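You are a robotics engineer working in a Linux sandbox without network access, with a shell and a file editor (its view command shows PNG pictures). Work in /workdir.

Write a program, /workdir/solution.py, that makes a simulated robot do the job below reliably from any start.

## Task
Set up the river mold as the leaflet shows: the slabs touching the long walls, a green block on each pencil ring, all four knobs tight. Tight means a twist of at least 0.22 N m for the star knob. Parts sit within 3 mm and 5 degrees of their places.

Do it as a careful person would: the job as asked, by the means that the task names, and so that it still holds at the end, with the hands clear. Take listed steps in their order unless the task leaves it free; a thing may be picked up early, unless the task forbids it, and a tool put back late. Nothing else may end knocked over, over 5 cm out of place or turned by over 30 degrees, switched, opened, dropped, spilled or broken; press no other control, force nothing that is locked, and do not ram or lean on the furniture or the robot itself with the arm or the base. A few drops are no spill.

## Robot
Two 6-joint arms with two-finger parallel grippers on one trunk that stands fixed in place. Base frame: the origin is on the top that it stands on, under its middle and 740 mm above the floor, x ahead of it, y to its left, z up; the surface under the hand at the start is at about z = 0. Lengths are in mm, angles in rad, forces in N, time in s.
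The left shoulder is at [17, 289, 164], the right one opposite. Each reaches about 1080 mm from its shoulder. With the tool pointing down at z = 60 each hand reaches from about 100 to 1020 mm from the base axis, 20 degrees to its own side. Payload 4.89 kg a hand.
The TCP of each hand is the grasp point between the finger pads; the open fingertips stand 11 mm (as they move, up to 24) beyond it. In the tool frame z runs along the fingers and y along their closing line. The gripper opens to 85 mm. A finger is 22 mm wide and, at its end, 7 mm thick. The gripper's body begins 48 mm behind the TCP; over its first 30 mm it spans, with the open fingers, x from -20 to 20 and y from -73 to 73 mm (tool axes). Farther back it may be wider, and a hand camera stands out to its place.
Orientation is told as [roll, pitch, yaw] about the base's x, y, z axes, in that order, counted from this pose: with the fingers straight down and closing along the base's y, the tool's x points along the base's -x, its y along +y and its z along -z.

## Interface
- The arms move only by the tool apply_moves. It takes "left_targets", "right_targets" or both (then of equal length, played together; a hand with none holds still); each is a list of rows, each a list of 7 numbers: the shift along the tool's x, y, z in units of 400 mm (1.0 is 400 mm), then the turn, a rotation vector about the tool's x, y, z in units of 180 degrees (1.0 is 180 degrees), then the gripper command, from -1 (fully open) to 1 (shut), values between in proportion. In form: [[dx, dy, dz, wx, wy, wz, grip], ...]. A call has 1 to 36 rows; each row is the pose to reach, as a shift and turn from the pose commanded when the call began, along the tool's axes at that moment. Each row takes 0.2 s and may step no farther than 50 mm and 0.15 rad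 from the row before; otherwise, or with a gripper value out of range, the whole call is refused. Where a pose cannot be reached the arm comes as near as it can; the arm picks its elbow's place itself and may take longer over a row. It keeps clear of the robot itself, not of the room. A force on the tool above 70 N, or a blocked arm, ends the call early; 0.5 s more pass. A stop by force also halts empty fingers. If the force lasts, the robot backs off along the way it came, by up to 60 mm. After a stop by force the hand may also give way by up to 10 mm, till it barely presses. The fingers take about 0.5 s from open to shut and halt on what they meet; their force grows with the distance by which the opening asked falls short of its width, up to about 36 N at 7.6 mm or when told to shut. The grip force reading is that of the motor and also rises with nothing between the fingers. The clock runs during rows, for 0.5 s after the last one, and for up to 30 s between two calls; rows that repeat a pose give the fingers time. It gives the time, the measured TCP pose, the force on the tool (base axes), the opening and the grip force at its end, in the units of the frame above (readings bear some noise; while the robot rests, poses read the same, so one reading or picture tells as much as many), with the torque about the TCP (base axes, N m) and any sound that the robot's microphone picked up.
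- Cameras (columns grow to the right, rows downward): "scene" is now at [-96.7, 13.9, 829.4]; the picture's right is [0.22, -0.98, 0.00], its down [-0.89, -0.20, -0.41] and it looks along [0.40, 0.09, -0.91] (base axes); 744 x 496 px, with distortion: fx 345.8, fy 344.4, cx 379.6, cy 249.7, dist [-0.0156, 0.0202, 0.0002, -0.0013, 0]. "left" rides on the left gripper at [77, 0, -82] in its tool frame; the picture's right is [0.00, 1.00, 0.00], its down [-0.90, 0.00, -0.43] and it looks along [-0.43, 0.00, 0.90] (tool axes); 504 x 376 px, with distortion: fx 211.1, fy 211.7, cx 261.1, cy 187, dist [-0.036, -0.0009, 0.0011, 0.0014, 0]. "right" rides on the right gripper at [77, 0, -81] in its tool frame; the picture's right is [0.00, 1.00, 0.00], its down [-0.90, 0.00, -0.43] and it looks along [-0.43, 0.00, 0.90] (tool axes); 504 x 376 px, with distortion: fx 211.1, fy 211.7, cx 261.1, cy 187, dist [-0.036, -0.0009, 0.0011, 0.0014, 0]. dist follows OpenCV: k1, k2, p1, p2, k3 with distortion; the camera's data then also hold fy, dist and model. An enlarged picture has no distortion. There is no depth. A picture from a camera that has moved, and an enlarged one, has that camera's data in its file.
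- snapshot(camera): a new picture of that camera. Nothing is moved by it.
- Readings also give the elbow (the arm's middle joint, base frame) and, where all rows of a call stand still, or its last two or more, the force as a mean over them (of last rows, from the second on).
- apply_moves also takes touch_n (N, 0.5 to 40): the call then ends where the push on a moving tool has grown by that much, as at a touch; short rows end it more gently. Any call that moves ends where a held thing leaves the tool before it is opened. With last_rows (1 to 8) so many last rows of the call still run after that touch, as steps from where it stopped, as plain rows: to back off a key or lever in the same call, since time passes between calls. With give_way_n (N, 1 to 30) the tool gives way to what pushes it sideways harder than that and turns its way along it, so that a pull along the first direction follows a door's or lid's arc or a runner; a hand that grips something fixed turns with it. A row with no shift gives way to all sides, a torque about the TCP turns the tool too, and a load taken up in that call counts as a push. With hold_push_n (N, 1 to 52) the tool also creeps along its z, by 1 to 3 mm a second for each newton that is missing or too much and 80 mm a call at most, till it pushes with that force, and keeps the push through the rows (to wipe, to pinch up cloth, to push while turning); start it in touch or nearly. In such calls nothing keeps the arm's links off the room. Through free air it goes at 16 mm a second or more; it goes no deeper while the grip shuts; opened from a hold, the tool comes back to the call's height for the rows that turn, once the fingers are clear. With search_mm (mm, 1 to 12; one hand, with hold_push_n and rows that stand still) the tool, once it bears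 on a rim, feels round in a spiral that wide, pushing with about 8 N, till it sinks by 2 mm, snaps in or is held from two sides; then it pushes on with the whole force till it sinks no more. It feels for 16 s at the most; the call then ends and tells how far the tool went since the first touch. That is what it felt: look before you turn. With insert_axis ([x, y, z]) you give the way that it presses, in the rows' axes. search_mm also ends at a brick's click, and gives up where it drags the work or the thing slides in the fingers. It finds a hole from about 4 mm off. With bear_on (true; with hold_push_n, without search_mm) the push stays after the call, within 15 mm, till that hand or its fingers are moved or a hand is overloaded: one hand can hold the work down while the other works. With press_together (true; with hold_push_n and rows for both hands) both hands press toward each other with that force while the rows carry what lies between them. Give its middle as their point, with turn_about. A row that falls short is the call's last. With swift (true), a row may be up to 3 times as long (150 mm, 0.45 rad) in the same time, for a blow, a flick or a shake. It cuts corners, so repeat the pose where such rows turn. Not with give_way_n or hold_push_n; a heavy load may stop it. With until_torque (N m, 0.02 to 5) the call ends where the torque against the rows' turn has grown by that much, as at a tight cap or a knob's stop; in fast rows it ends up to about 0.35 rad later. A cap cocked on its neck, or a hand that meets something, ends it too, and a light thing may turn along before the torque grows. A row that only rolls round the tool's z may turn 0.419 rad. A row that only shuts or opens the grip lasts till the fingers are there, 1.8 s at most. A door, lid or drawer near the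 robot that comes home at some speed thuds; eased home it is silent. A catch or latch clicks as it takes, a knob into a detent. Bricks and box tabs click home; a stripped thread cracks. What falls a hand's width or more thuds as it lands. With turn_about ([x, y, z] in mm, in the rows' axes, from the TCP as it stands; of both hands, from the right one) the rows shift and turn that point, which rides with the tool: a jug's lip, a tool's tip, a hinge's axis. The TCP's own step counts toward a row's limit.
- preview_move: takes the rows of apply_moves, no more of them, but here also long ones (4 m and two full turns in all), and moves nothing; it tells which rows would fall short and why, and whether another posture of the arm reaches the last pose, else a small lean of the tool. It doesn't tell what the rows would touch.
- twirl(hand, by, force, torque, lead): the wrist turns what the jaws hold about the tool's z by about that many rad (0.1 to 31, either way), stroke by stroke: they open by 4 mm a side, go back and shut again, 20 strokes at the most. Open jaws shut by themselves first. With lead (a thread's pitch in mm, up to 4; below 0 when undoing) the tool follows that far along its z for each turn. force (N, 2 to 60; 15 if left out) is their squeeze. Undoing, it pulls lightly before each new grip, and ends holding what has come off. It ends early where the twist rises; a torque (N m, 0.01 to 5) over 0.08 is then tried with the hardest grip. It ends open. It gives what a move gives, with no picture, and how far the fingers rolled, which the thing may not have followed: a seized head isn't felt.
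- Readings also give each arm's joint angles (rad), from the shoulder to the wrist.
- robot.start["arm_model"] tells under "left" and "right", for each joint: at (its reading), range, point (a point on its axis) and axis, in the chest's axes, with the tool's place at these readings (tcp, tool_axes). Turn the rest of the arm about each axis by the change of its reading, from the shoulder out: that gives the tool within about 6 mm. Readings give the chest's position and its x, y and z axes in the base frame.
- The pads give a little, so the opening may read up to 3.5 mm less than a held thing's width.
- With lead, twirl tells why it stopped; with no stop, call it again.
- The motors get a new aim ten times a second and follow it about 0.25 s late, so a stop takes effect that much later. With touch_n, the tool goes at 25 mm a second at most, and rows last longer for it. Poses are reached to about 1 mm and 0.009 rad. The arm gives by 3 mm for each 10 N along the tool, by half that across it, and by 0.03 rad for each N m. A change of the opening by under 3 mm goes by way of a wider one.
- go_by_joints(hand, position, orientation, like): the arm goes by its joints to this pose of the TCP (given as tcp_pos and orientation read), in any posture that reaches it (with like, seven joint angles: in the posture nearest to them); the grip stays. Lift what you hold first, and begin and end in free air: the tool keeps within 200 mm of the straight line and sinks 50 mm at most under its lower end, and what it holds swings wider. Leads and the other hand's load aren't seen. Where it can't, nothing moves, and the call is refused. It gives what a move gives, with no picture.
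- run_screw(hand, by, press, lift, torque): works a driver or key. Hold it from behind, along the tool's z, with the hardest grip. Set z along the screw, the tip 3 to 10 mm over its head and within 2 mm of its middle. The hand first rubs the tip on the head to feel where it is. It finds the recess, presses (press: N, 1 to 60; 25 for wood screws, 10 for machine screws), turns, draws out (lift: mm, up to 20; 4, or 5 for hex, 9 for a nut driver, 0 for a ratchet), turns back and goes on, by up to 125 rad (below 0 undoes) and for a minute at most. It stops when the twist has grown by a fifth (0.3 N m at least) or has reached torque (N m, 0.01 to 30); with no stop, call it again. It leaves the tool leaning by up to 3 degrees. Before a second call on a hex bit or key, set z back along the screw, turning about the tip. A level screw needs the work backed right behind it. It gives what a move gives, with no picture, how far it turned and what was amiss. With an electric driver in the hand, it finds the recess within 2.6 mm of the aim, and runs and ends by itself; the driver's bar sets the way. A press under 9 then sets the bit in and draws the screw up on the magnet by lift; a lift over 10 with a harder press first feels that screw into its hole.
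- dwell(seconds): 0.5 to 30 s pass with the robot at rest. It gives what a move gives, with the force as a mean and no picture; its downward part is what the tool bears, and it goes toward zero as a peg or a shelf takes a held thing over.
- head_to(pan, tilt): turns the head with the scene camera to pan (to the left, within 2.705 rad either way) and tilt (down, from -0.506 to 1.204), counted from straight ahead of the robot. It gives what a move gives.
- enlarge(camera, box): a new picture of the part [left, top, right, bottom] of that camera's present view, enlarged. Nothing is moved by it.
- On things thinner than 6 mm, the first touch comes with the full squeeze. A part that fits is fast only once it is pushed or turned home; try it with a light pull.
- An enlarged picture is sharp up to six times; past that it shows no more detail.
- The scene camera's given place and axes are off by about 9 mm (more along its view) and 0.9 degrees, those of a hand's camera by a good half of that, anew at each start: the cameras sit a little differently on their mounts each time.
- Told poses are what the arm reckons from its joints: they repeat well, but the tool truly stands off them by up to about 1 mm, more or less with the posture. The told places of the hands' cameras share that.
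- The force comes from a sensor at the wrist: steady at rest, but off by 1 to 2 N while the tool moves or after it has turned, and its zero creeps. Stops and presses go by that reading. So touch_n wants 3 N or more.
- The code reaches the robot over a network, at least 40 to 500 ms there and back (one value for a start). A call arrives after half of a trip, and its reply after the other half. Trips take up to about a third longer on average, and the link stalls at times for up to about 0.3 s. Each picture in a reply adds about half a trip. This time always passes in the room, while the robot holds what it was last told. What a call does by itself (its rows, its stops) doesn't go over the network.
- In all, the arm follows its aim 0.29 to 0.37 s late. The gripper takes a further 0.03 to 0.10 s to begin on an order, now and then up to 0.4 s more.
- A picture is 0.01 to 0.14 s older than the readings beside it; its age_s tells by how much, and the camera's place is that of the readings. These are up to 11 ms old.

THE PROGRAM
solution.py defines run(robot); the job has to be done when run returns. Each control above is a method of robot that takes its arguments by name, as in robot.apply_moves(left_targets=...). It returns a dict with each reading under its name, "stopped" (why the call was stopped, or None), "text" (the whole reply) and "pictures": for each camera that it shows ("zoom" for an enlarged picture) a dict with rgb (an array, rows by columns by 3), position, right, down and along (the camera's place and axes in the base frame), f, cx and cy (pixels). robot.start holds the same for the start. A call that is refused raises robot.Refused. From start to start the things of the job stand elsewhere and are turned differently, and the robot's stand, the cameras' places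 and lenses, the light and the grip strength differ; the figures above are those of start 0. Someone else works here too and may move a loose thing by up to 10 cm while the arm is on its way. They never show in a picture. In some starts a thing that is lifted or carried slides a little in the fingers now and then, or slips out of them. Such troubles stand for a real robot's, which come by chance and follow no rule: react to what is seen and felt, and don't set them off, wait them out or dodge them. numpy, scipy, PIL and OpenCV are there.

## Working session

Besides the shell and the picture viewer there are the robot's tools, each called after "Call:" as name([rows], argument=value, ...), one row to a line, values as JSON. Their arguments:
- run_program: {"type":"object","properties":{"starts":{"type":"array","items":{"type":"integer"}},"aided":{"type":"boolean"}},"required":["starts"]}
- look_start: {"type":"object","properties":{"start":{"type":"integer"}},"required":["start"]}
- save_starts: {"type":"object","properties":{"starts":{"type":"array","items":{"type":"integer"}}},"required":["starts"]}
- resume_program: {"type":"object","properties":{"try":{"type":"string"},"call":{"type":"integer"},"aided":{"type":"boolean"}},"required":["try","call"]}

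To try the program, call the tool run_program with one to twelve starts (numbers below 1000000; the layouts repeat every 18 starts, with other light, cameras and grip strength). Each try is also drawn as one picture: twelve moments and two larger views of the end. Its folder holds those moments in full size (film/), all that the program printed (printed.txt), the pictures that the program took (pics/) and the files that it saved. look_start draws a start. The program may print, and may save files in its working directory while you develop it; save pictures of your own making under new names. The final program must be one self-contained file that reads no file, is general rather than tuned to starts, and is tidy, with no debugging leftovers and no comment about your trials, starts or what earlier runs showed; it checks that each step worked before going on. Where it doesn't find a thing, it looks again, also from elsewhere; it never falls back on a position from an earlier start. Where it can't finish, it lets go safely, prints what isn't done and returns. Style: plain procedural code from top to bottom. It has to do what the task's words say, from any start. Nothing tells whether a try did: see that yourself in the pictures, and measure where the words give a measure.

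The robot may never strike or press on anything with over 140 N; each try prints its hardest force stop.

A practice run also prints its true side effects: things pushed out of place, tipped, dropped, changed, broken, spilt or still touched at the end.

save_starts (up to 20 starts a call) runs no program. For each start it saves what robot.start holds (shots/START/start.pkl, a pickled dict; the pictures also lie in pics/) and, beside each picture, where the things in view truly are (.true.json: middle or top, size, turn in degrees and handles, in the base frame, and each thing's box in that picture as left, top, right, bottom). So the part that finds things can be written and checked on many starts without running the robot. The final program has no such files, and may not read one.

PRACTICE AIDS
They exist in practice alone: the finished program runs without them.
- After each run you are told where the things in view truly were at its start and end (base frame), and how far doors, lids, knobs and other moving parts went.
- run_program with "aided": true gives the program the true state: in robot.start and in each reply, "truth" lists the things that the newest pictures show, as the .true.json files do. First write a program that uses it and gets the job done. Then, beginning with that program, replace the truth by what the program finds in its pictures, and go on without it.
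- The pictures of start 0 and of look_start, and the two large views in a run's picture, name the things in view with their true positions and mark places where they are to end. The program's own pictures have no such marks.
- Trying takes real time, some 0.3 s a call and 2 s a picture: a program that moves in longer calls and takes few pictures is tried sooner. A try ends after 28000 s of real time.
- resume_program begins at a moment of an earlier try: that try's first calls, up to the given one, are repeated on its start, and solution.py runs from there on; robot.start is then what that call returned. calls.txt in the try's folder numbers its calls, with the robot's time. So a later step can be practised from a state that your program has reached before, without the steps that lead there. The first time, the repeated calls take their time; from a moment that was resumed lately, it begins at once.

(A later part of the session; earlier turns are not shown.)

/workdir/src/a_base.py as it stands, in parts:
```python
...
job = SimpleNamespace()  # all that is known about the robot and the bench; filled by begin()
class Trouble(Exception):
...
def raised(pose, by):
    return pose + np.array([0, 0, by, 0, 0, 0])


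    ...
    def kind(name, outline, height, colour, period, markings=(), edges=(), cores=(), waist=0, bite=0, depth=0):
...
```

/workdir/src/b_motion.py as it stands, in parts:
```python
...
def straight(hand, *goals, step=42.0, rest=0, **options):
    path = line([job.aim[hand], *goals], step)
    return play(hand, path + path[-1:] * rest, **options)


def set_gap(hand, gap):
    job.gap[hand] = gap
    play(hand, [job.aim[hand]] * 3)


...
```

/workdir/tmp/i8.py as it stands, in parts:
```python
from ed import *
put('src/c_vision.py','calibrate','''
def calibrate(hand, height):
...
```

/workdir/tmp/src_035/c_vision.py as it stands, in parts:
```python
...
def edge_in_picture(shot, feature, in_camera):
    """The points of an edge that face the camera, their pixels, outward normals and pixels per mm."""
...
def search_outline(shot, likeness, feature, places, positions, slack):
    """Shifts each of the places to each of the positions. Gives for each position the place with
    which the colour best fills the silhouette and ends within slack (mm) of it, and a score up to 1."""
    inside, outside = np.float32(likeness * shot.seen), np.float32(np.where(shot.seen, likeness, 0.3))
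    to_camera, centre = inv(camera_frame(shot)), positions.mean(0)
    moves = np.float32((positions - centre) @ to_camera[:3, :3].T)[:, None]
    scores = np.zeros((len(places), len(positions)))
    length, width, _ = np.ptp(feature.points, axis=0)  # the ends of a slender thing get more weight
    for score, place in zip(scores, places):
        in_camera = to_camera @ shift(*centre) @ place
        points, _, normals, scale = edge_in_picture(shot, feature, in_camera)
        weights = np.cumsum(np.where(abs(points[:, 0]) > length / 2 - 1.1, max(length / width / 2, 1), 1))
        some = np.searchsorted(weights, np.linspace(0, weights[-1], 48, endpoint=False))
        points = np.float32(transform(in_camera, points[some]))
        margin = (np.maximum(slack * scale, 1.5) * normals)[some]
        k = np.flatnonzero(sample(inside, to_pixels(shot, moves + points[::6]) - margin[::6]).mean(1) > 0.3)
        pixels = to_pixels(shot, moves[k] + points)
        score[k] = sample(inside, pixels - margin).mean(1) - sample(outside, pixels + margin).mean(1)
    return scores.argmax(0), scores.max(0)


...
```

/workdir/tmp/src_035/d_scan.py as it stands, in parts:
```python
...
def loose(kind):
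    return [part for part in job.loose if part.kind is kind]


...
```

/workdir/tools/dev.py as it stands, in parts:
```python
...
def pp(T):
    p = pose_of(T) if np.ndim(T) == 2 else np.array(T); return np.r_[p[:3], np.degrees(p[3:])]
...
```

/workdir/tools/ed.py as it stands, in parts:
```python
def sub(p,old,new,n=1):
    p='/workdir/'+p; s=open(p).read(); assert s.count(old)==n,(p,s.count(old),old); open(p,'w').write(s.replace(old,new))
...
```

View /workdir/tmp/m1.png

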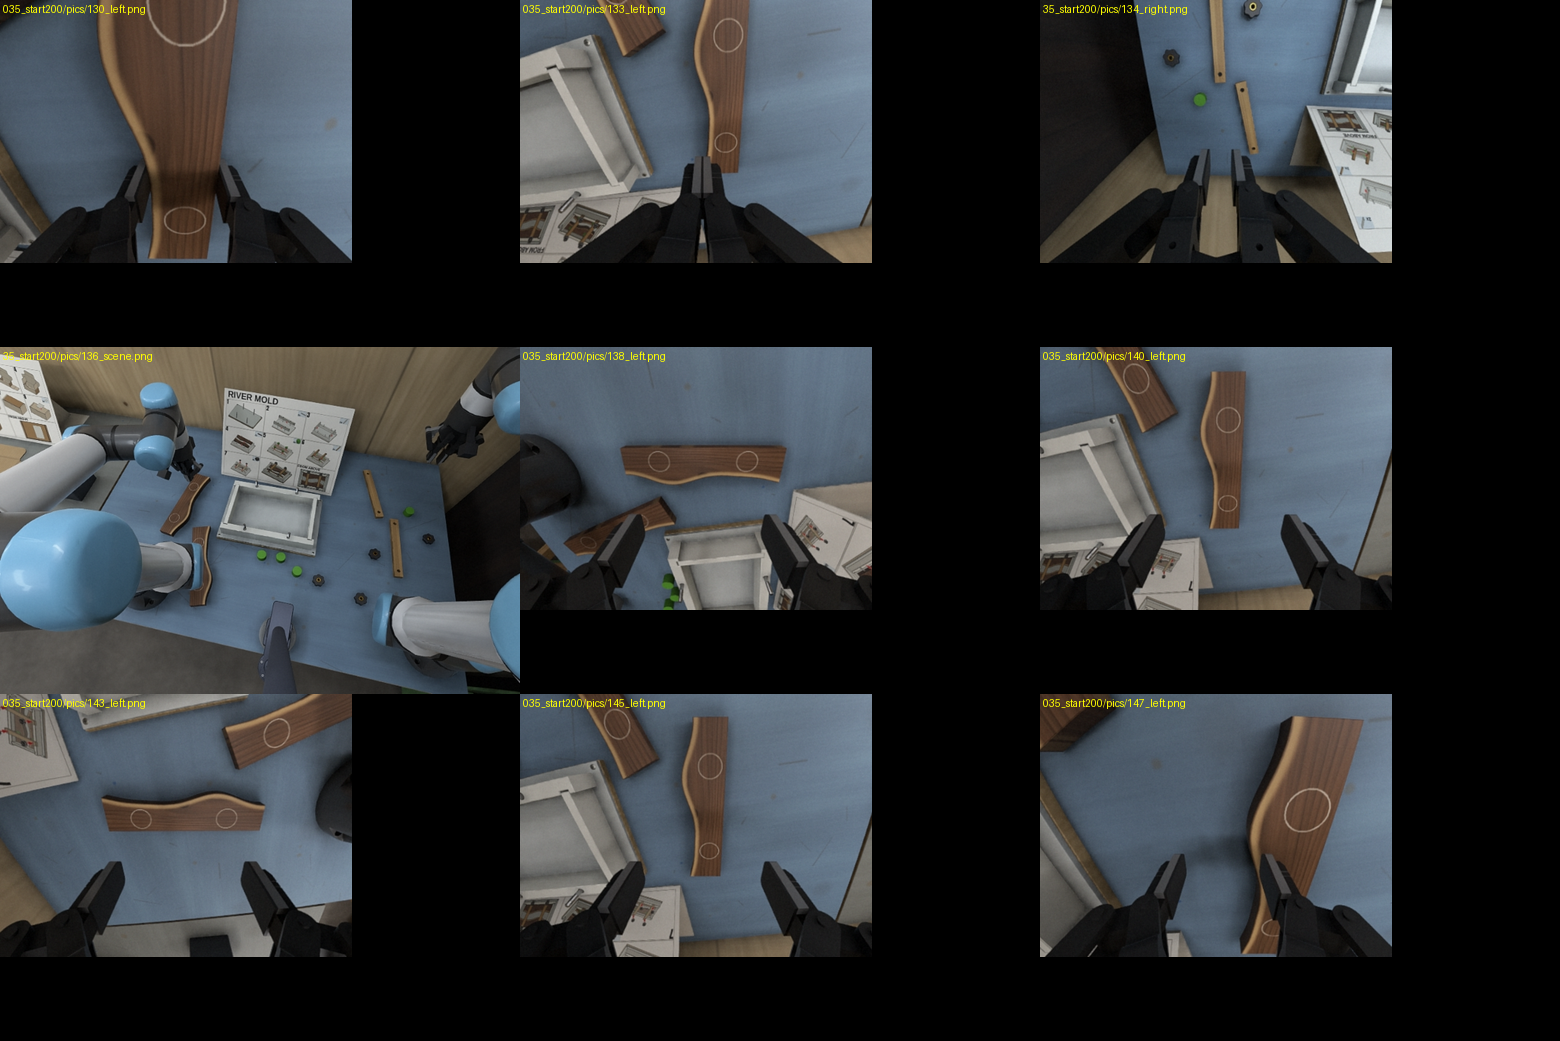

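```bash
cd /workdir && cat > tmp/e1.py <<'E'
from ed import *
sub('src/c_vision.py','''        points, _, normals, scale = edge_in_picture(shot, feature, in_camera)
''','''        points, _, normals, scale = edge_in_picture(shot, feature, in_camera)
        if not len(points):
            continue
''')
E
PYTHONPATH=tools python3 tmp/e1.py && cat > tools/x10.py <<'E'


# recovery test: lets go of parts right over their places
class Done(BaseException): pass
DICE = []; DROPS = Counter()
_line_up = line_up
def line_up(hand, pose):
    if not DICE: DICE.append(np.random.default_rng(int(abs(job.fix['left'][0]) * 1e4)))
    grip = job.grip[hand]; name = grip.part.kind.name
    if not DROPS[name] and DICE[0].random() < {"slab": 0.6, "bar": 0.6, "block": 0.25, "knob": 0.3}.get(name, 0):
        DROPS[name] += 1
        straight(hand, raised(pose, DICE[0].uniform(0, 14)), step=5, rest=2)
        set_gap(hand, grip.width + 8); print('TIP', name, pp(job.aim[hand])); set_gap(hand, 0)
    return _line_up(hand, pose)
def tighten(grip, place):
    pass
_search = search
def search(kinds):
    if job.vain_searches:
        if not loose(kinds[0]): raise Done()
        return
    _search(kinds)
_works = works
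def works(action, *arguments):
    def traced(*a):
        try: action(*a)
        except (IndexError, ValueError): traceback.print_exc(file=sys.stdout); raise
    return _works(traced, *arguments)
E
./build.sh tools/x10.py tools/dev.py && python3 -c "import solution"
```

```text
(no output)
```

Call:
run_program(starts=[142,143,144,145,146,147], aided=true)

```text
start 142: the program ran to its end; ended at 2209 s after 899 calls; force stops 0; side effects: none; picture: runs/036_start142/film.png
truly, at the start (base frame, mm): walnut slab middle [331.0, 309.0, 10.0], turned 4.0 degrees; long wall middle [363.0, 475.0, 22.0], turned 4.0 degrees; short wall middle [368.0, -168.0, 22.0], turned -97.0 degrees; clamp bar middle [514.0, -229.0, 7.0], turned -89.0 degrees; walnut slab middle [373.0, 400.0, 10.0], turned 0.0 degrees; long wall middle [337.0, 550.0, 22.0], turned -176.0 degrees; short wall middle [510.0, -274.0, 22.0], turned 88.0 degrees; clamp bar middle [535.0, -378.0, 7.0], turned -99.0 degrees; hold-down block middle [217.0, -293.0, 12.0], turned -139.0 degrees; hold-down block middle [102.0, -214.0, 12.0], turned -18.0 degrees; hold-down block middle [205.0, -33.0, 12.0], turned 111.0 degrees; hold-down block middle [501.0, -14.0, 12.0], turned 115.0 degrees; star knob middle [336.0, -294.0, 10.0], turned 97.0 degrees; star knob middle [313.0, -414.0, 10.0], turned -101.0 degrees; star knob middle [143.0, 34.0, 10.0], turned -109.0 degrees; leaflet middle [648.0, 82.0, 133.0], turned -90.0 degrees
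truly, at the end (base frame, mm): walnut slab middle [324.0, 89.0, 28.0], turned 90.0 degrees; long wall middle [282.0, 90.0, 40.0], turned 90.0 degrees; short wall middle [369.0, -46.0, 40.0], turned -90.0 degrees; clamp bar middle [369.0, 160.0, 69.0], turned -90.0 degrees; walnut slab middle [412.0, 91.0, 28.0], turned -90.0 degrees; long wall middle [454.0, 90.0, 40.0], turned -90.0 degrees; short wall middle [369.0, 226.0, 40.0], turned 90.0 degrees; clamp bar middle [368.0, 21.0, 69.0], turned -90.0 degrees; hold-down block middle [421.0, 22.0, 50.0], turned -160.0 degrees; hold-down block middle [314.0, 160.0, 50.0], turned 121.0 degrees; hold-down block middle [315.0, 19.0, 50.0], turned 108.0 degrees; star knob middle [283.0, 160.0, 93.0], turned 93.0 degrees; star knob middle [313.0, -414.0, 10.0], turned -101.0 degrees; star knob middle [453.0, 160.0, 93.0], turned -88.0 degrees; star knob middle [446.0, -211.0, 10.0], turned -114.0 degrees; address label middle [306.0, 832.0, 75.0], turned -90.0 degrees
truly, parts that move: brown mailer right inner wall turns from 90 (shut) to 0 (open) degrees: 0 at the start, 0 to 0 on the way, 0 at the end
real 3781 cpu 401 pictures 349 MB 372
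Not in place: knob, knob, knob
Setback: the knob doesn't go in
Setback: the knob doesn't go in
Setback: the knob doesn't go in
Setback: the knob doesn't go in
Setback: the knob doesn't go in
Setback: the knob doesn't go in
Setback: the knob doesn't go in
Setback: the knob doesn't go in
Setback: the knob doesn't go in
Setback: the knob doesn't go in
Setback: th

start 143: the program ran to its end; ended at 1923 s after 852 calls; force stops 0; side effects: none; picture: runs/036_start143/film.png
truly, at the start (base frame, mm): walnut slab middle [365.0, 313.0, 10.0], turned 2.0 degrees; long wall middle [462.0, 480.0, 22.0], turned -8.0 degrees; short wall middle [458.0, -392.0, 22.0], turned 72.0 degrees; clamp bar middle [484.0, -210.0, 7.0], turned -110.0 degrees; walnut slab middle [314.0, 402.0, 10.0], turned 0.0 degrees; long wall middle [513.0, 582.0, 22.0], turned -15.0 degrees; short wall middle [186.0, -124.0, 22.0], turned -1.0 degrees; clamp bar middle [487.0, -312.0, 7.0], turned 80.0 degrees; hold-down block middle [234.0, 7.0, 12.0], turned -169.0 degrees; hold-down block middle [176.0, 127.0, 12.0], turned -17.0 degrees; hold-down block middle [110.0, -245.0, 12.0], turned 9.0 degrees; hold-down block middle [149.0, 72.0, 12.0], turned -79.0 degrees; star knob middle [263.0, -198.0, 10.0], turned -172.0 degrees; star knob middle [408.0, -120.0, 10.0], turned 53.0 degrees; star knob middle [542.0, -98.0, 10.0], turned 8.0 degrees; star knob middle [210.0, -312.0, 10.0], turned -126.0 degrees
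truly, at the end (base frame, mm): walnut slab middle [324.0, 89.0, 28.0], turned 90.0 degrees; long wall middle [454.0, 90.0, 40.0], turned -90.0 degrees; short wall middle [368.0, 227.0, 40.0], turned 90.0 degrees; clamp bar middle [368.0, 20.0, 69.0], turned -90.0 degrees; walnut slab middle [412.0, 92.0, 28.0], turned -90.0 degrees; long wall middle [282.0, 90.0, 40.0], turned 90.0 degrees; short wall middle [368.0, -46.0, 40.0], turned -90.0 degrees; clamp bar middle [368.0, 160.0, 69.0], turned 90.0 degrees; hold-down block middle [315.0, 19.0, 50.0], turned -171.0 degrees; hold-down block middle [422.0, 161.0, 50.0], turned -91.0 degrees; hold-down block middle [422.0, 22.0, 50.0], turned -11.0 degrees; star knob middle [283.0, 160.0, 93.0], turned -166.0 degrees; star knob middle [335.0, -161.0, 10.0], turned 61.0 degrees; star knob middle [453.0, 160.0, 93.0], turned -27.0 degrees; star knob middle [210.0, -312.0, 10.0], turned -126.0 degrees; address label middle [306.0, 832.0, 75.0], turned -90.0 degrees
truly, parts that move: brown mailer right inner wall turns from 90 (shut) to 0 (open) degrees: 0 at the start, 0 to 0 on the way, 0 at the end
real 3339 cpu 230 pictures 324 MB 351
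Not in place: knob, knob, knob
Setback: the knob doesn't go in
Setback: the knob doesn't go in
Setback: the knob doesn't go in
Setback: the knob doesn't go in
Setback: the knob doesn't go in
Setback: the knob doesn't go in
Setback: the knob doesn't go in
Setback: the knob doesn't go in
Setback: the knob doesn't go in
Setback: the knob doesn't go in
Setback: th

start 144: the program ran to its end; ended at 1150 s after 562 calls; force stops 0; side effects: none; picture: runs/036_start144/film.png
truly, at the start (base frame, mm): walnut slab middle [390.0, 302.0, 10.0], turned 173.0 degrees; long wall middle [327.0, 514.0, 22.0], turned 5.0 degrees; short wall middle [519.0, -74.0, 22.0], turned -5.0 degrees; clamp bar middle [428.0, -290.0, 7.0], turned -87.0 degrees; walnut slab middle [404.0, 417.0, 10.0], turned -5.0 degrees; long wall middle [365.0, 621.0, 22.0], turned -160.0 degrees; short wall middle [225.0, -88.0, 22.0], turned 178.0 degrees; clamp bar middle [461.0, -228.0, 7.0], turned 94.0 degrees; hold-down block middle [196.0, 98.0, 12.0], turned 43.0 degrees; hold-down block middle [61.0, -174.0, 12.0], turned -98.0 degrees; hold-down block middle [147.0, -72.0, 12.0], turned 17.0 degrees; hold-down block middle [422.0, -126.0, 12.0], turned -45.0 degrees; star knob middle [419.0, -416.0, 10.0], turned -16.0 degrees; star knob middle [254.0, -344.0, 10.0], turned 71.0 degrees; star knob middle [609.0, -326.0, 10.0], turned 14.0 degrees; star knob middle [285.0, -165.0, 10.0], turned 122.0 degrees
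truly, at the end (base frame, mm): walnut slab middle [324.0, 89.0, 28.0], turned 90.0 degrees; long wall middle [454.0, 90.0, 40.0], turned -90.0 degrees; short wall middle [369.0, 226.0, 40.0], turned -90.0 degrees; clamp bar middle [368.0, 160.0, 69.0], turned -89.0 degrees; walnut slab middle [412.0, 91.0, 28.0], turned -90.0 degrees; long wall middle [282.0, 90.0, 40.0], turned 90.0 degrees; short wall middle [368.0, -47.0, 40.0], turned 90.0 degrees; clamp bar middle [368.0, 20.0, 69.0], turned 90.0 degrees; hold-down block middle [421.0, 22.0, 50.0], turned -125.0 degrees; hold-down block middle [315.0, 19.0, 50.0], turned 144.0 degrees; star knob middle [283.0, 156.0, 98.0], turned -79.0 degrees; star knob middle [453.0, 160.0, 93.0], turned 37.0 degrees; star knob middle [453.0, 20.0, 93.0], turned -17.0 degrees; star knob middle [283.0, 20.0, 93.0], turned 139.0 degrees; address label middle [306.0, 832.0, 75.0], turned -90.0 degrees; label feeder middle [349.0, 832.0, 38.0], turned -90.0 degrees
truly, parts that move: brown mailer right front ear turns from 90 (shut) to 0 (open) degrees: -0 at the start, -0 to -0 on the way, -0 at the end; brown mailer right inner wall turns from 90 (shut) to 0 (open) degrees: 0 at the start, 0 to 0 on the way, 0 at the end
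real 2106 cpu 203 pictures 221 MB 303
The mold is set up.
Setback: the knob isn't where it was
Setback: the knob isn't where it was
Setback: the knob slipped out of the fingers
Setback: the bar slipped out of the fingers
Setback: the block slipped out of the fingers
Setback: no way for the right hand to [336. 119. 117.]
Setback: the slab slipped out of the fingers

start 145: the program ran to its end; ended at 1342 s after 608 calls; force stops 0; side effects: none; picture: runs/036_start145/film.png
truly, at the start (base frame, mm): walnut slab middle [392.0, 317.0, 10.0], turned 180.0 degrees; long wall middle [379.0, 582.0, 22.0], turned -171.0 degrees; short wall middle [366.0, -126.0, 22.0], turned -73.0 degrees; clamp bar middle [431.0, -441.0, 7.0], turned -86.0 degrees; walnut slab middle [336.0, 419.0, 10.0], turned -4.0 degrees; long wall middle [517.0, 507.0, 22.0], turned 173.0 degrees; short wall middle [202.0, -66.0, 22.0], turned -33.0 degrees; clamp bar middle [508.0, -352.0, 7.0], turned -111.0 degrees; hold-down block middle [279.0, -225.0, 12.0], turned -48.0 degrees; hold-down block middle [489.0, -176.0, 12.0], turned -33.0 degrees; hold-down block middle [222.0, 178.0, 12.0], turned -109.0 degrees; hold-down block middle [424.0, -194.0, 12.0], turned -179.0 degrees; star knob middle [84.0, -122.0, 10.0], turned -38.0 degrees; star knob middle [178.0, -272.0, 10.0], turned -122.0 degrees; star knob middle [289.0, -359.0, 10.0], turned -89.0 degrees; star knob middle [564.0, -182.0, 10.0], turned 22.0 degrees
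truly, at the end (base frame, mm): walnut slab middle [412.0, 91.0, 28.0], turned -90.0 degrees; long wall middle [282.0, 90.0, 40.0], turned 90.0 degrees; short wall middle [369.0, 227.0, 40.0], turned -90.0 degrees; clamp bar middle [368.0, 20.0, 69.0], turned -90.0 degrees; walnut slab middle [324.0, 89.0, 28.0], turned 90.0 degrees; long wall middle [454.0, 90.0, 40.0], turned -90.0 degrees; short wall middle [368.0, -46.0, 40.0], turned -90.0 degrees; clamp bar middle [369.0, 160.0, 69.0], turned -90.0 degrees; hold-down block middle [315.0, 157.0, 50.0], turned -36.0 degrees; hold-down block middle [422.0, 161.0, 50.0], turned -109.0 degrees; hold-down block middle [422.0, 21.0, 50.0], turned -170.0 degrees; star knob middle [453.0, 160.0, 93.0], turned 16.0 degrees; star knob middle [283.0, 20.0, 93.0], turned 168.0 degrees; star knob middle [283.0, 160.0, 93.0], turned -117.0 degrees; star knob middle [315.0, 187.0, 52.0], turned -41.0 degrees; leaflet middle [646.0, 82.0, 133.0], turned -91.0 degrees
truly, parts that move: brown mailer right inner wall turns from 90 (shut) to 0 (open) degrees: 0 at the start, 0 to 0 on the way, 0 at the end
real 2241 cpu 290 pictures 270 MB 331
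<run_path>.Done
Setback: no knob is to be found
Setback: a knob was hemmed in
Setback: the knob isn't where it was
Setback: the knob slipped out of the fingers
Setback: no way for the right hand to [337. 117. 118.]
Setback: the slab slipped out of the fingers

start 146: the program ran to its end; ended at 2159 s after 943 calls; force stops 0; side effects: none; picture: runs/036_start146/film.png
truly, at the start (base frame, mm): walnut slab middle [159.0, 273.0, 10.0], turned 17.0 degrees; long wall middle [425.0, 615.0, 22.0], turned 172.0 degrees; short wall middle [386.0, -98.0, 22.0], turned 79.0 degrees; clamp bar middle [552.0, -252.0, 7.0], turned -76.0 degrees; walnut slab middle [361.0, 394.0, 10.0], turned -1.0 degrees; long wall middle [514.0, 469.0, 22.0], turned 4.0 degrees; short wall middle [345.0, -186.0, 22.0], turned -103.0 degrees; clamp bar middle [349.0, -332.0, 7.0], turned -87.0 degrees; hold-down block middle [195.0, -25.0, 12.0], turned 63.0 degrees; hold-down block middle [231.0, 32.0, 12.0], turned 47.0 degrees; hold-down block middle [226.0, 93.0, 12.0], turned -164.0 degrees; hold-down block middle [492.0, -377.0, 12.0], turned -171.0 degrees; star knob middle [181.0, -94.0, 10.0], turned -148.0 degrees; star knob middle [398.0, -437.0, 10.0], turned 106.0 degrees; star knob middle [305.0, -262.0, 10.0], turned -56.0 degrees; star knob middle [151.0, -224.0, 10.0], turned -119.0 degrees
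truly, at the end (base frame, mm): walnut slab middle [324.0, 89.0, 28.0], turned 90.0 degrees; long wall middle [282.0, 90.0, 40.0], turned 90.0 degrees; short wall middle [368.0, -46.0, 40.0], turned 90.0 degrees; clamp bar middle [368.0, 20.0, 69.0], turned -90.0 degrees; walnut slab middle [412.0, 92.0, 28.0], turned -90.0 degrees; long wall middle [454.0, 90.0, 40.0], turned -90.0 degrees; short wall middle [368.0, 227.0, 40.0], turned -90.0 degrees; clamp bar middle [369.0, 160.0, 69.0], turned -90.0 degrees; hold-down block middle [422.0, 162.0, 50.0], turned 56.0 degrees; hold-down block middle [422.0, 23.0, 50.0], turned 65.0 degrees; hold-down block middle [313.0, 158.0, 50.0], turned -173.0 degrees; hold-down block middle [315.0, 19.0, 50.0], turned -169.0 degrees; star knob middle [389.0, -234.0, 10.0], turned -171.0 degrees; star knob middle [398.0, -437.0, 10.0], turned 106.0 degrees; star knob middle [283.0, 160.0, 93.0], turned -68.0 degrees; star knob middle [151.0, -224.0, 10.0], turned -119.0 degrees
truly, parts that move: brown mailer right inner wall turns from 90 (shut) to 0 (open) degrees: 0 at the start, 0 to 0 on the way, 0 at the end
real 3816 cpu 436 pictures 381 MB 369
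Not in place: knob, knob, knob, knob
Setback: the knob doesn't go in
Setback: the knob doesn't go in
Setback: the knob doesn't go in
Setback: the knob doesn't go in
Setback: the knob doesn't go in
Setback: the knob doesn't go in
Setback: the knob doesn't go in
Setback: the knob doesn't go in
Setback: the knob doesn't go in
Setback: the knob doesn't go in
Setba

start 147: the program ran to its end; ended at 2203 s after 974 calls; force stops 0; side effects: none; picture: runs/036_start147/film.png
truly, at the start (base frame, mm): walnut slab middle [373.0, 310.0, 10.0], turned 0.0 degrees; long wall middle [457.0, 506.0, 22.0], turned 9.0 degrees; short wall middle [436.0, -133.0, 22.0], turned -86.0 degrees; clamp bar middle [471.0, -272.0, 7.0], turned -87.0 degrees; walnut slab middle [327.0, 404.0, 10.0], turned -172.0 degrees; long wall middle [381.0, 580.0, 22.0], turned -2.0 degrees; short wall middle [461.0, -203.0, 22.0], turned -104.0 degrees; clamp bar middle [178.0, -315.0, 7.0], turned 84.0 degrees; hold-down block middle [248.0, -413.0, 12.0], turned 163.0 degrees; hold-down block middle [499.0, 38.0, 12.0], turned -69.0 degrees; hold-down block middle [113.0, -142.0, 12.0], turned -19.0 degrees; hold-down block middle [222.0, -118.0, 12.0], turned -67.0 degrees; star knob middle [401.0, -407.0, 10.0], turned 149.0 degrees; star knob middle [328.0, -222.0, 10.0], turned -169.0 degrees; star knob middle [578.0, -338.0, 10.0], turned 78.0 degrees; star knob middle [165.0, -56.0, 10.0], turned 44.0 degrees
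truly, at the end (base frame, mm): walnut slab middle [412.0, 92.0, 28.0], turned -90.0 degrees; long wall middle [282.0, 90.0, 40.0], turned 90.0 degrees; short wall middle [369.0, 226.0, 40.0], turned -90.0 degrees; clamp bar middle [368.0, 161.0, 69.0], turned -90.0 degrees; walnut slab middle [324.0, 89.0, 28.0], turned 90.0 degrees; long wall middle [454.0, 90.0, 40.0], turned -90.0 degrees; short wall middle [368.0, -46.0, 40.0], turned -90.0 degrees; clamp bar middle [368.0, 20.0, 69.0], turned 90.0 degrees; hold-down block middle [422.0, 161.0, 50.0], turned 122.0 degrees; hold-down block middle [315.0, 19.0, 50.0], turned -74.0 degrees; hold-down block middle [422.0, 21.0, 50.0], turned 49.0 degrees; hold-down block middle [314.0, 158.0, 50.0], turned -37.0 degrees; star knob middle [444.0, -177.0, 10.0], turned -80.0 degrees; star knob middle [283.0, 160.0, 93.0], turned -167.0 degrees; star knob middle [283.0, 20.0, 93.0], turned 85.0 degrees; star knob middle [453.0, 160.0, 93.0], turned 37.0 degrees
truly, parts that move: brown mailer right inner wall turns from 90 (shut) to 0 (open) degrees: 0 at the start, 0 to 0 on the way, 0 at the end
real 3946 cpu 431 pictures 377 MB 343
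Not in place: knob, knob
Setback: the knob doesn't go in
Setback: the knob doesn't go in
Setback: the knob doesn't go in
Setback: the knob doesn't go in
Setback: the knob doesn't go in
Setback: the knob doesn't go in
Setback: the knob doesn't go in
Setback: the knob doesn't go in
Setback: the knob doesn't go in
Setback: the knob doesn't go in
Setback: the knob
```

```bash
cd /workdir; for n in 142 143 144 145 146 147; do ./ev 036_start$n FEEL_TOP | awk 'NR==1{print} /^TIP/{c=7} c>0{print; c--}' | grep -v "slipped out\|INSERT ?" | cut -c1-100; done
```

```text
== /workdir/runs/036_start142
TIP slab [336 120 113 0 0 90]
LOCATE slab False 196 [340 89 27 0 -0 86]
Setback: a slab was hemmed in
LOCATE slab False 181 [341 90 27 0 -0 86]
Setback: a slab was hemmed in
TIP bar [369 160 141 0 -0 0]
FEEL_TOP bar -0.0
PICK bar right [536 -377 0 0 0 171] grip [0 0 26 0 0 180] gap 36 final True
INSERT bar -0.0
LOCATE knob False 205 [336 -294 9 0 0 109]
TIP knob [454 159 141 0 -0 2]
LOCATE knob False 99 [259 91 9 0 0 14]
LOCATE knob False 113 [741 -172 9 0 0 -174]
LOCATE knob False 87 [318 99 9 0 0 173]
PICK knob right [244 -353 0 0 0 32] grip [2 -2 27 0 17 -25] gap 46 final True
== /workdir/runs/036_start143
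TIP slab [399 62 108 0 0 -89]
LOCATE slab False 183 [398 91 27 0 0 -92]
Setback: a slab was hemmed in
LOCATE slab False 227 [364 91 27 0 0 -92]
PICK slab right [364 91 17 0 0 -92] grip [28 7 26 0 0 180] gap 57 final True
TIP block [426 161 107 0 17 -3]
LOCATE block False 191 [422 162 51 1 0 -92]
PICK block right [423 162 39 1 0 -93] grip [0 0 29 0 0 89] gap 40 final False
PUT_DOWN block [336 -268 0 0 0 -85]
PICK block right [337 -267 0 0 0 -88] grip [0 0 29 0 0 104] gap 40 final True
TIP knob [454 161 137 0 -0 -1]
LOCATE knob False 161 [115 -494 9 180 0 155]
PICK knob right [409 -119 0 0 -0 65] grip [0 -0 26 0 0 -25] gap 46 final True
INSERT knob 20.2
Setback: the knob doesn't go in
== /workdir/runs/036_start144
TIP slab [335 120 111 0 8 89]
LOCATE slab False 201 [341 89 27 0 -0 85]
PICK slab right [342 90 17 0 -0 85] grip [28 7 26 0 0 0] gap 53 final True
Setback: no way for the right hand to [336 119 117]
TIP block [315 18 114 0 0 -1]
LOCATE block False 198 [338 6 53 -86 74 -118]
PICK block right [327 12 53 -86 74 -117] grip [-12 -2 26 0 54 -167] gap 40 final False
PUT_DOWN block [410 -122 0 0 0 140]
PICK block right [408 -121 0 -0 0 136] grip [0 0 29 0 0 -135] gap 40 final True
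TIP bar [368 20 139 0 0 -0]
FEEL_TOP bar -0.1
PICK knob right [610 -326 0 0 -0 27] grip [0 -0 26 0 0 -25] gap 46 final True
TIP knob [283 159 136 0 0 2]
LOCATE knob False 139 [298 -172 9 -180 0 -44]
PICK knob right [419 -415 0 0 0 48] grip [1 0 26 0 8 25] gap 46 final True
INSERT knob 0.0
PICK knob right [254 -344 0 0 0 31] grip [1 0 26 0 8 0] gap 46 final True
== /workdir/runs/036_start145
TIP slab [335 118 116 0 0 89]
LOCATE slab False 67 [726 550 10 -180 0 94]
LOCATE slab False 186 [344 89 26 0 0 86]
PICK slab right [344 89 16 0 0 86] grip [28 7 26 0 0 180] gap 53 final True
TIP knob [284 160 137 0 0 -1]
LOCATE knob False 128 [286 -66 9 180 0 -107]
PICK knob right [289 -359 0 0 0 25] grip [1 0 26 0 8 0] gap 46 final True
INSERT knob 0.3
PICK knob right [84 -122 0 0 0 25] grip [2 -2 27 0 17 -51] gap 46 final True
== /workdir/runs/036_start146
TIP slab [399 62 111 0 0 -89]
LOCATE slab False 199 [393 91 26 0 0 -90]
PICK slab right [393 91 16 0 0 -90] grip [28 7 26 0 0 180] gap 53 final True
Setback: no way for the right hand to [402 62 118]
TIP block [316 158 115 0 0 -1]
LOCATE block False 193 [316 158 50 0 -1 -3]
LOCATE knob False 217 [152 -223 9 0 0 47]
PICK block right [316 158 38 0 -1 -2] grip [0 0 29 0 0 0] gap 40 final False
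PUT_DOWN block [372 -236 0 0 0 6]
TIP knob [285 160 140 0 0 -2]
LOCATE knob False 88 [319 241 9 0 0 -77]
LOCATE knob False 109 [259 183 9 180 0 -131]
LOCATE knob False 117 [304 -64 9 180 0 -25]
PICK knob right [183 -93 0 0 -0 -83] grip [1 1 26 0 8 77] gap 46 final True
== /workdir/runs/036_start147
TIP slab [400 61 110 0 0 -89]
LOCATE slab False 206 [394 90 27 0 0 -86]
Setback: a slab was hemmed in
LOCATE slab False 202 [360 90 27 0 0 -90]
PICK slab right [360 90 17 0 0 -90] grip [28 7 26 0 0 180] gap 57 final True
TIP block [315 158 112 0 0 -1]
LOCATE block False 193 [314 159 50 -1 0 86]
PICK block right [315 158 38 -1 0 80] grip [0 0 29 0 0 -75] gap 40 final False
PUT_DOWN block [408 -160 0 0 0 73]
PICK block right [409 -159 0 -0 0 69] grip [0 0 29 0 0 -90] gap 40 final True
TIP bar [397 19 143 0 42 -0]
FEEL_TOP bar -0.0
PICK knob right [328 -222 0 0 -0 -2] grip [0 0 26 0 0 0] gap 46 final True
INSERT knob -4.3
PICK knob right [165 -55 0 0 0 4] grip [0 0 26 0 0 0] gap 46 final True
TIP knob [284 20 148 0 -0 -1]
LOCATE knob False 115 [469 167 9 -180 0 -27]
LOCATE knob False 105 [475 4 9 -180 0 -139]
LOCATE knob False 0 [73 -29 18]
PICK knob right [402 -406 0 0 -0 6] grip [1 0 26 0 8 0] gap 46 final True
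```

```bash
cd /workdir && cat src/g_place.py src/h_run.py
```

```text
# ---------------------------------------------------------------- putting parts in their places

def placed(*names):
    return [part for part in job.placed if part.kind.name in names]


def rings_on(slab_frame):
    return [slab_frame @ shift(*ring, KIT["slab"].height) for ring in RINGS]


def slabs_only(shot):
    """The picture without the walls' tops and the blocks, which hide the slabs' edges."""
    tops = [silhouette(shot, transform(wall.frame, at_height(wall.kind.outline, wall.kind.height)), 1)
            for wall in placed("long wall", "short wall")]
    return without(shot, np.any(tops, axis=0) | shadow_of(shot, placed("block") + carried(), 1))


def nearest_ring(shot, place):
    """The pencil ring nearest to a place, as this picture shows it."""
    slab = min(placed("slab"), key=lambda slab: apart(slab.frame, place))
    seen, _ = fit_thing([slabs_only(shot)], slab.kind, slab.frame, (2, 2, 0.2, 0.001, 0.001, 0.005), (4, 2, 1.5))
    return min(rings_on(seen), key=lambda ring: apart(ring, place))


def off_ring(shot, block):
    """How far from its ring a picture shows a block."""
    block.frame, share = fit_thing([shot], block.kind, block.frame, reaches=(8, 5, 3, 1.5))
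    return apart(block.frame, nearest_ring(shot, block.frame)) if share > 0.4 else np.inf


def line_up(hand, pose):
    """Takes the hand to a pose just below it, as exactly as the arm can."""
    for _ in range(3):
        straight(hand, pose, step=5, rest=2, touch_n=8)
        shot = look(hand)
        if norm(difference(pose, job.aim[hand])[[0, 1, 5]] * (1, 1, 80)) < 0.6:
            break
    return shot


def plate_error(shot):
    """How far from where this arm reckons it the picture shows the plate."""
    plate = job.plate_for[shot.camera]
    seen, share = fit_thing([without(shot, shadow_of(shot, job.placed + carried()))], KIT["plate"], plate,
                            (2, 2, 0.5, 0.001, 0.001, 0.002), (4, 2, 1.5))
    return (seen - plate)[:2, 3] * (share > 0.5)


def feel_in(hand, force):
    """Presses the load onto the rim that it bears on and feels round for the way in."""
    down = -(frame(job.aim[hand]) @ TOOL)[2, :3]
    play(hand, [job.aim[hand]] * 8, hold_push_n=force, search_mm=5, insert_axis=down.tolist())
    job.aim[hand] = measured(hand)


def insert(grip, place):
    """Lowers the load into its place. Tells how far above it the hand came to bear."""
    hand, kind = grip.hand, grip.part.kind
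    pose, force = placing_pose(grip, place, obstacles()), 6 if kind.round else 14
    if pose is None:
        raise Trouble(f"no room to put the {kind.name} in")
    travel(hand, raised(pose, kind.depth + 28))
    shot = look(hand)
    if kind.name == "short wall":
        pose[:2] += plate_error(shot)
    if kind.name == "block":  # this picture and the one after the slab's push both count
        pose[:2] += 0.6 * (nearest_ring(shot, place) - place)[:2, 3]
    pose[:2] += (0, 1.4, -1.4)[job.misses % 3] * place[:2, 0]
    check_hold(grip, line_up(hand, raised(pose, kind.depth + 14)), 1 + job.setbacks // 3)
    height = lower(hand, pose, force)
    if height > max(3, kind.depth - 14):
        feel_in(hand, force)
        if job.aim[hand][2] - pose[2] < height - 1.5:
            height = lower(hand, np.r_[job.aim[hand][:2], pose[2:]], force)
    if not -7 < height < (3 if kind.round else 10):
        job.misses += 1
        raise Trouble(f"the {kind.name} doesn't go in")
    return height


def feel_top(hand, part):
    """Presses on a part's middle with the shut fingers. Tells how much higher than expected its top is."""
    top = transform(part.frame, [(0, 0, part.kind.height + finger_reach(0))])[0]
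    pose = np.r_[top, 0, 0, job.aim[hand][5]]
    travel(hand, raised(pose, 18), 0)
    height = lower(hand, pose, 10)
    straight(hand, raised(pose, 50), rest=2)
    return height


def fell_into_place(part):
    """Whether a wall or a bar that has slipped out of the fingers is seen and felt right in its place."""
    shots = [without_known(shot, colour=part.kind.colour) for shot in from_three_sides(part)]
    return (shots and fit_thing(shots, part.kind, part.frame, (1, 1, 1, 0.005, 0.005, 0.005))[1] > 0.45
            and abs(feel_top(shots[-1].camera, part)) < 2.5)


def take_back(grip, reason):
    """Grips a part again that doesn't sit right, so that it is taken out and put in anew."""
    pose = pose_of(grip.part.frame @ grip.frame)
    travel(grip.hand, raised(pose, 35), grip.width + 8)
    lower(grip.hand, pose, 8, 0)
    set_gap(grip.hand, 0)
    job.placed.remove(grip.part)
    job.grip[grip.hand] = grip
    raise Trouble(reason)


def push_slab(hand, slab, place):
    """Pushes a slab to its wall with the shut fingers in the river. Tells whether it touches the wall."""
    x, y, turn = grid([0, 6], np.arange(-40, -27), np.arange(-1, 3) * np.pi / 2 + 0.22).T
    poses = pose_of(slab.frame @ shift(x, y, 12 + finger_reach(0), yaw=turn))
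    room = clearance(hand, poses, 0, obstacles())
    best = np.argmax(np.minimum(room, 4) - 0.3 * abs(wrap(poses[:, 5] - job.aim[hand][5])))
    if room[best] < 1:
        return False
    start, ahead = poses[best], np.r_[place[:3, 1], 0, 0, 0]
    travel(hand, raised(start, 25), 0)
    look(hand)
    straight(hand, raised(start, 14), start, step=5, touch_n=8)
    met = job.aim[hand][2] < start[2] + 4 and not straight(hand, start + 42 * ahead, step=3, touch_n=14)
    straight(hand, job.aim[hand] - 5 * met * ahead, raised(job.aim[hand] - 5 * met * ahead, 40), step=10)
    travel(hand, pose_of(frame(raised(job.aim[hand], 80)) @ shift(x=-20)), 85)
    shot = slabs_only(look(hand))
    slab.frame, share = max([fit_thing([shot], slab.kind, place @ shift(y=-short)) for short in (0, 6, 12, 18)],
                            key=lambda fit: fit[1])
    _, y, _, _, _, yaw = pose_of(inv(place) @ slab.frame)
    return met and share > 0.4 and y > -1.2 and abs(yaw) < 0.015


def twist_reached(text):
    """The twist at which a twirl says that it ended."""
    slipped = re.search(r"at about ([0-9.]+) N m", text)
    return TWIST if "torque asked" in text else float(slipped[1]) if slipped else 0.0


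def tighten(grip, place):
    """Screws a knob down from the top of its stud. If it doesn't get tight there, it is taken off again."""
    hand, knob = grip.hand, grip.part
    pose = np.r_[place[:2, 3], THREAD_START + 4 + finger_reach(grip.width), 0, 0, job.aim[hand][5]]
    travel(hand, raised(pose, 35), grip.width + 10)
    line_up(hand, raised(pose, 22))
    lower(hand, pose, 8, 0)
    for _ in range(7):
        job.reply = job.robot.twirl(hand=hand, by=31, force=15, torque=TWIST, lead=PITCH)
        job.aim[hand], job.gap[hand] = measured(hand), opening(hand)
        tight = twist_reached(job.reply["text"]) > 0.8 * TWIST
        if tight:
            break
        if job.aim[hand][2] < pose[2] - 5:
            straight(hand, raised(job.aim[hand], 3), rest=2)
    straight(hand, raised(job.aim[hand], 50), rest=2)
    knob.frame = shift(z=BAR_TOP - knob.frame[2, 3]) @ knob.frame
    if feel_top(hand, knob) < 3 and tight:
        return
    travel(hand, raised(pose, 35), grip.width + 10)
    lower(hand, raised(pose, -4), 8, 0)
    for _ in range(4):
        job.reply = job.robot.twirl(hand=hand, by=-31, force=30, lead=-PITCH)
        job.aim[hand], job.gap[hand] = measured(hand), opening(hand)
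        if opening(hand) < grip.width + 3:
            job.placed.remove(knob)
            grip.frame, job.grip[hand], job.gap[hand] = shift(z=4 + finger_reach(grip.width)), grip, 0
            break
    raise Trouble("a knob doesn't get tight")


def install(grip, target):
    """Puts the load in its place on the plate and checks that it sits as it should."""
    hand, part, name = grip.hand, grip.part, grip.part.kind.name
    place = job.plate_for[hand] @ target
    height = insert(grip, place)
    turn = pose_of(inv(place) @ frame(job.aim[hand]) @ inv(grip.frame))[5]
    let_go(grip, place @ shift(yaw=turn), job.placed)
    straight(hand, raised(job.aim[hand], 10), raised(job.aim[hand], 70), step=15, rest=2)
    if height > 2 and not part.kind.round and feel_top(hand, part) > 2.5:
        take_back(grip, f"the {name} isn't right down")
    if name == "slab":
        if not any(push_slab(hand, part, place @ shift(y=SLAB_PUSH)) for _ in range(3)):
            raise Trouble("the slab doesn't touch its wall")
        job.rings += rings_on(inv(job.plate_for[hand]) @ part.frame)
    if name == "block" and off_ring(look(hand), part) > min(2.1 + 0.2 * job.setbacks, 2.8):
        take_back(grip, "the block isn't on its ring")
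    if name == "knob":
        tighten(grip, place)


# ---------------------------------------------------------------- the job

def rings_to_redo():
    """The rings whose blocks have been moved since they were set. These blocks count as loose again."""
    for block, ring in zip(placed("block"), job.rings[::-1]):
        shot = view(middle_of(block), 150, 0, take=look)
        if shot and off_ring(shot, block) > 2.9:
            job.placed.remove(block)
            job.loose.append(block)
            block.suspect = True
            yield ring


def steps():
    """What goes where on the plate, in the leaflet's order."""
    for yaw in (np.pi, 0):
        yield "long wall", shift(yaw=yaw) @ shift(0, 85, PLATE_TOP)
    for x in (GROOVE_X, -GROOVE_X):
        yield "short wall", shift(x, 0, PLATE_TOP, yaw=np.pi / 2)
    for yaw in (np.pi, 0):
        yield "slab", shift(yaw=yaw) @ shift(0, 43.5 - SLAB_PUSH, PLATE_TOP)
    for ring in chain(job.rings[::-1], rings_to_redo()):
        yield "block", ring
    for x in (70, -70):
        yield "bar", shift(x, 0, WALL_TOP, yaw=np.pi / 2)
    for x, y in STUDS[::-1]:
        yield "knob", shift(x, y, THREAD_START)


def get_clear(hand):
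    """Lifts the hand straight out of the mold, or takes it off the bench by the roomiest way."""
    pose = job.aim[hand]
    if (abs(transform(inv(job.plate), [pose[:3]])[0, :2]) < (165, 110)).all():
        goal = raised(pose, 170 - pose[2])
    else:
        goals = np.array([way(pose, z - pose[2]) for z in (100, 70) for way in (backed_off, raised)])
        goal = goals[np.argmax(np.minimum(clearance(hand, goals, opening(hand), obstacles()), 3))]
    if goal[2] > pose[2] + 12 and not straight(hand, raised(pose, 12), goal, step=5, rest=2, touch_n=30):
        straight(hand, goal, step=5, rest=2, touch_n=30)
    if job.grip[hand] and not holds(hand):
        job.grip[hand] = None


def free_hands():
    """After a setback: takes the hands clear and puts down what they hold."""
    for hand in HANDS:
        get_clear(hand)
    for hand in HANDS:
        if job.grip[hand]:
            put_down(job.grip[hand])


def attempt(kind, target):
    """Puts a part in its place, or else where it can be gripped better."""
    wanted = Part(kind, job.plate @ target)
    if job.setbacks:
        free_hands()
        if missing(kind) and kind.period == np.pi and fell_into_place(wanted):
            job.placed.append(wanted)
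            return
    grip = fetch(kind, target)
    if grip.final:
        install(grip, target)
        return
    if grip.frame[2, 2] < 0.3 and not grip.part.kind.round:
        hand_over(grip)
    put_down(grip)


def set_up(kind, target):
    """Gets one part to its place, beginning anew after each setback."""
    job.setbacks = job.misses = job.vain_searches = 0
    count = len(job.placed)
    for _ in range(16):
        if not works(attempt, kind, target):
            job.setbacks, job.upset = job.setbacks + 1, True
            if len(job.placed) > count or job.vain_searches > 2 and not loose(kind):
                break
        elif len(job.placed) > count:
            return
    raise Trouble(f"a {kind.name} can't be put in its place")


def leave(hand):
    """Lets go of a load on whatever is right below it, and parks the hand."""
    if job.grip[hand]:
        straight(hand, raised(job.aim[hand], 20 - job.aim[hand][2]), step=5, touch_n=8)
        let_go(job.grip[hand], frame(job.aim[hand]) @ inv(job.grip[hand].frame), job.loose)
        get_clear(hand)
    park(hand)


def stand_clear():
    works(free_hands)
    for hand in HANDS:
        works(leave, hand)


def run(robot):
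    begin(robot)
    done = []
    try:
        get_bearings()
        search([KIT[name] for name in COUNTS])
        for name, target in steps():
            set_up(KIT[name], target)
            done = list(job.placed)
    except Exception as trouble:  # whatever ends the job early, the hands still have to let go
        print(f"Stopped: {trouble}")
    stand_clear()
    to_do = Counter(COUNTS) - Counter(part.kind.name for part in done if part in job.placed)
    print("Not in place: " + ", ".join(to_do.elements()) if to_do else "The mold is set up.")
```

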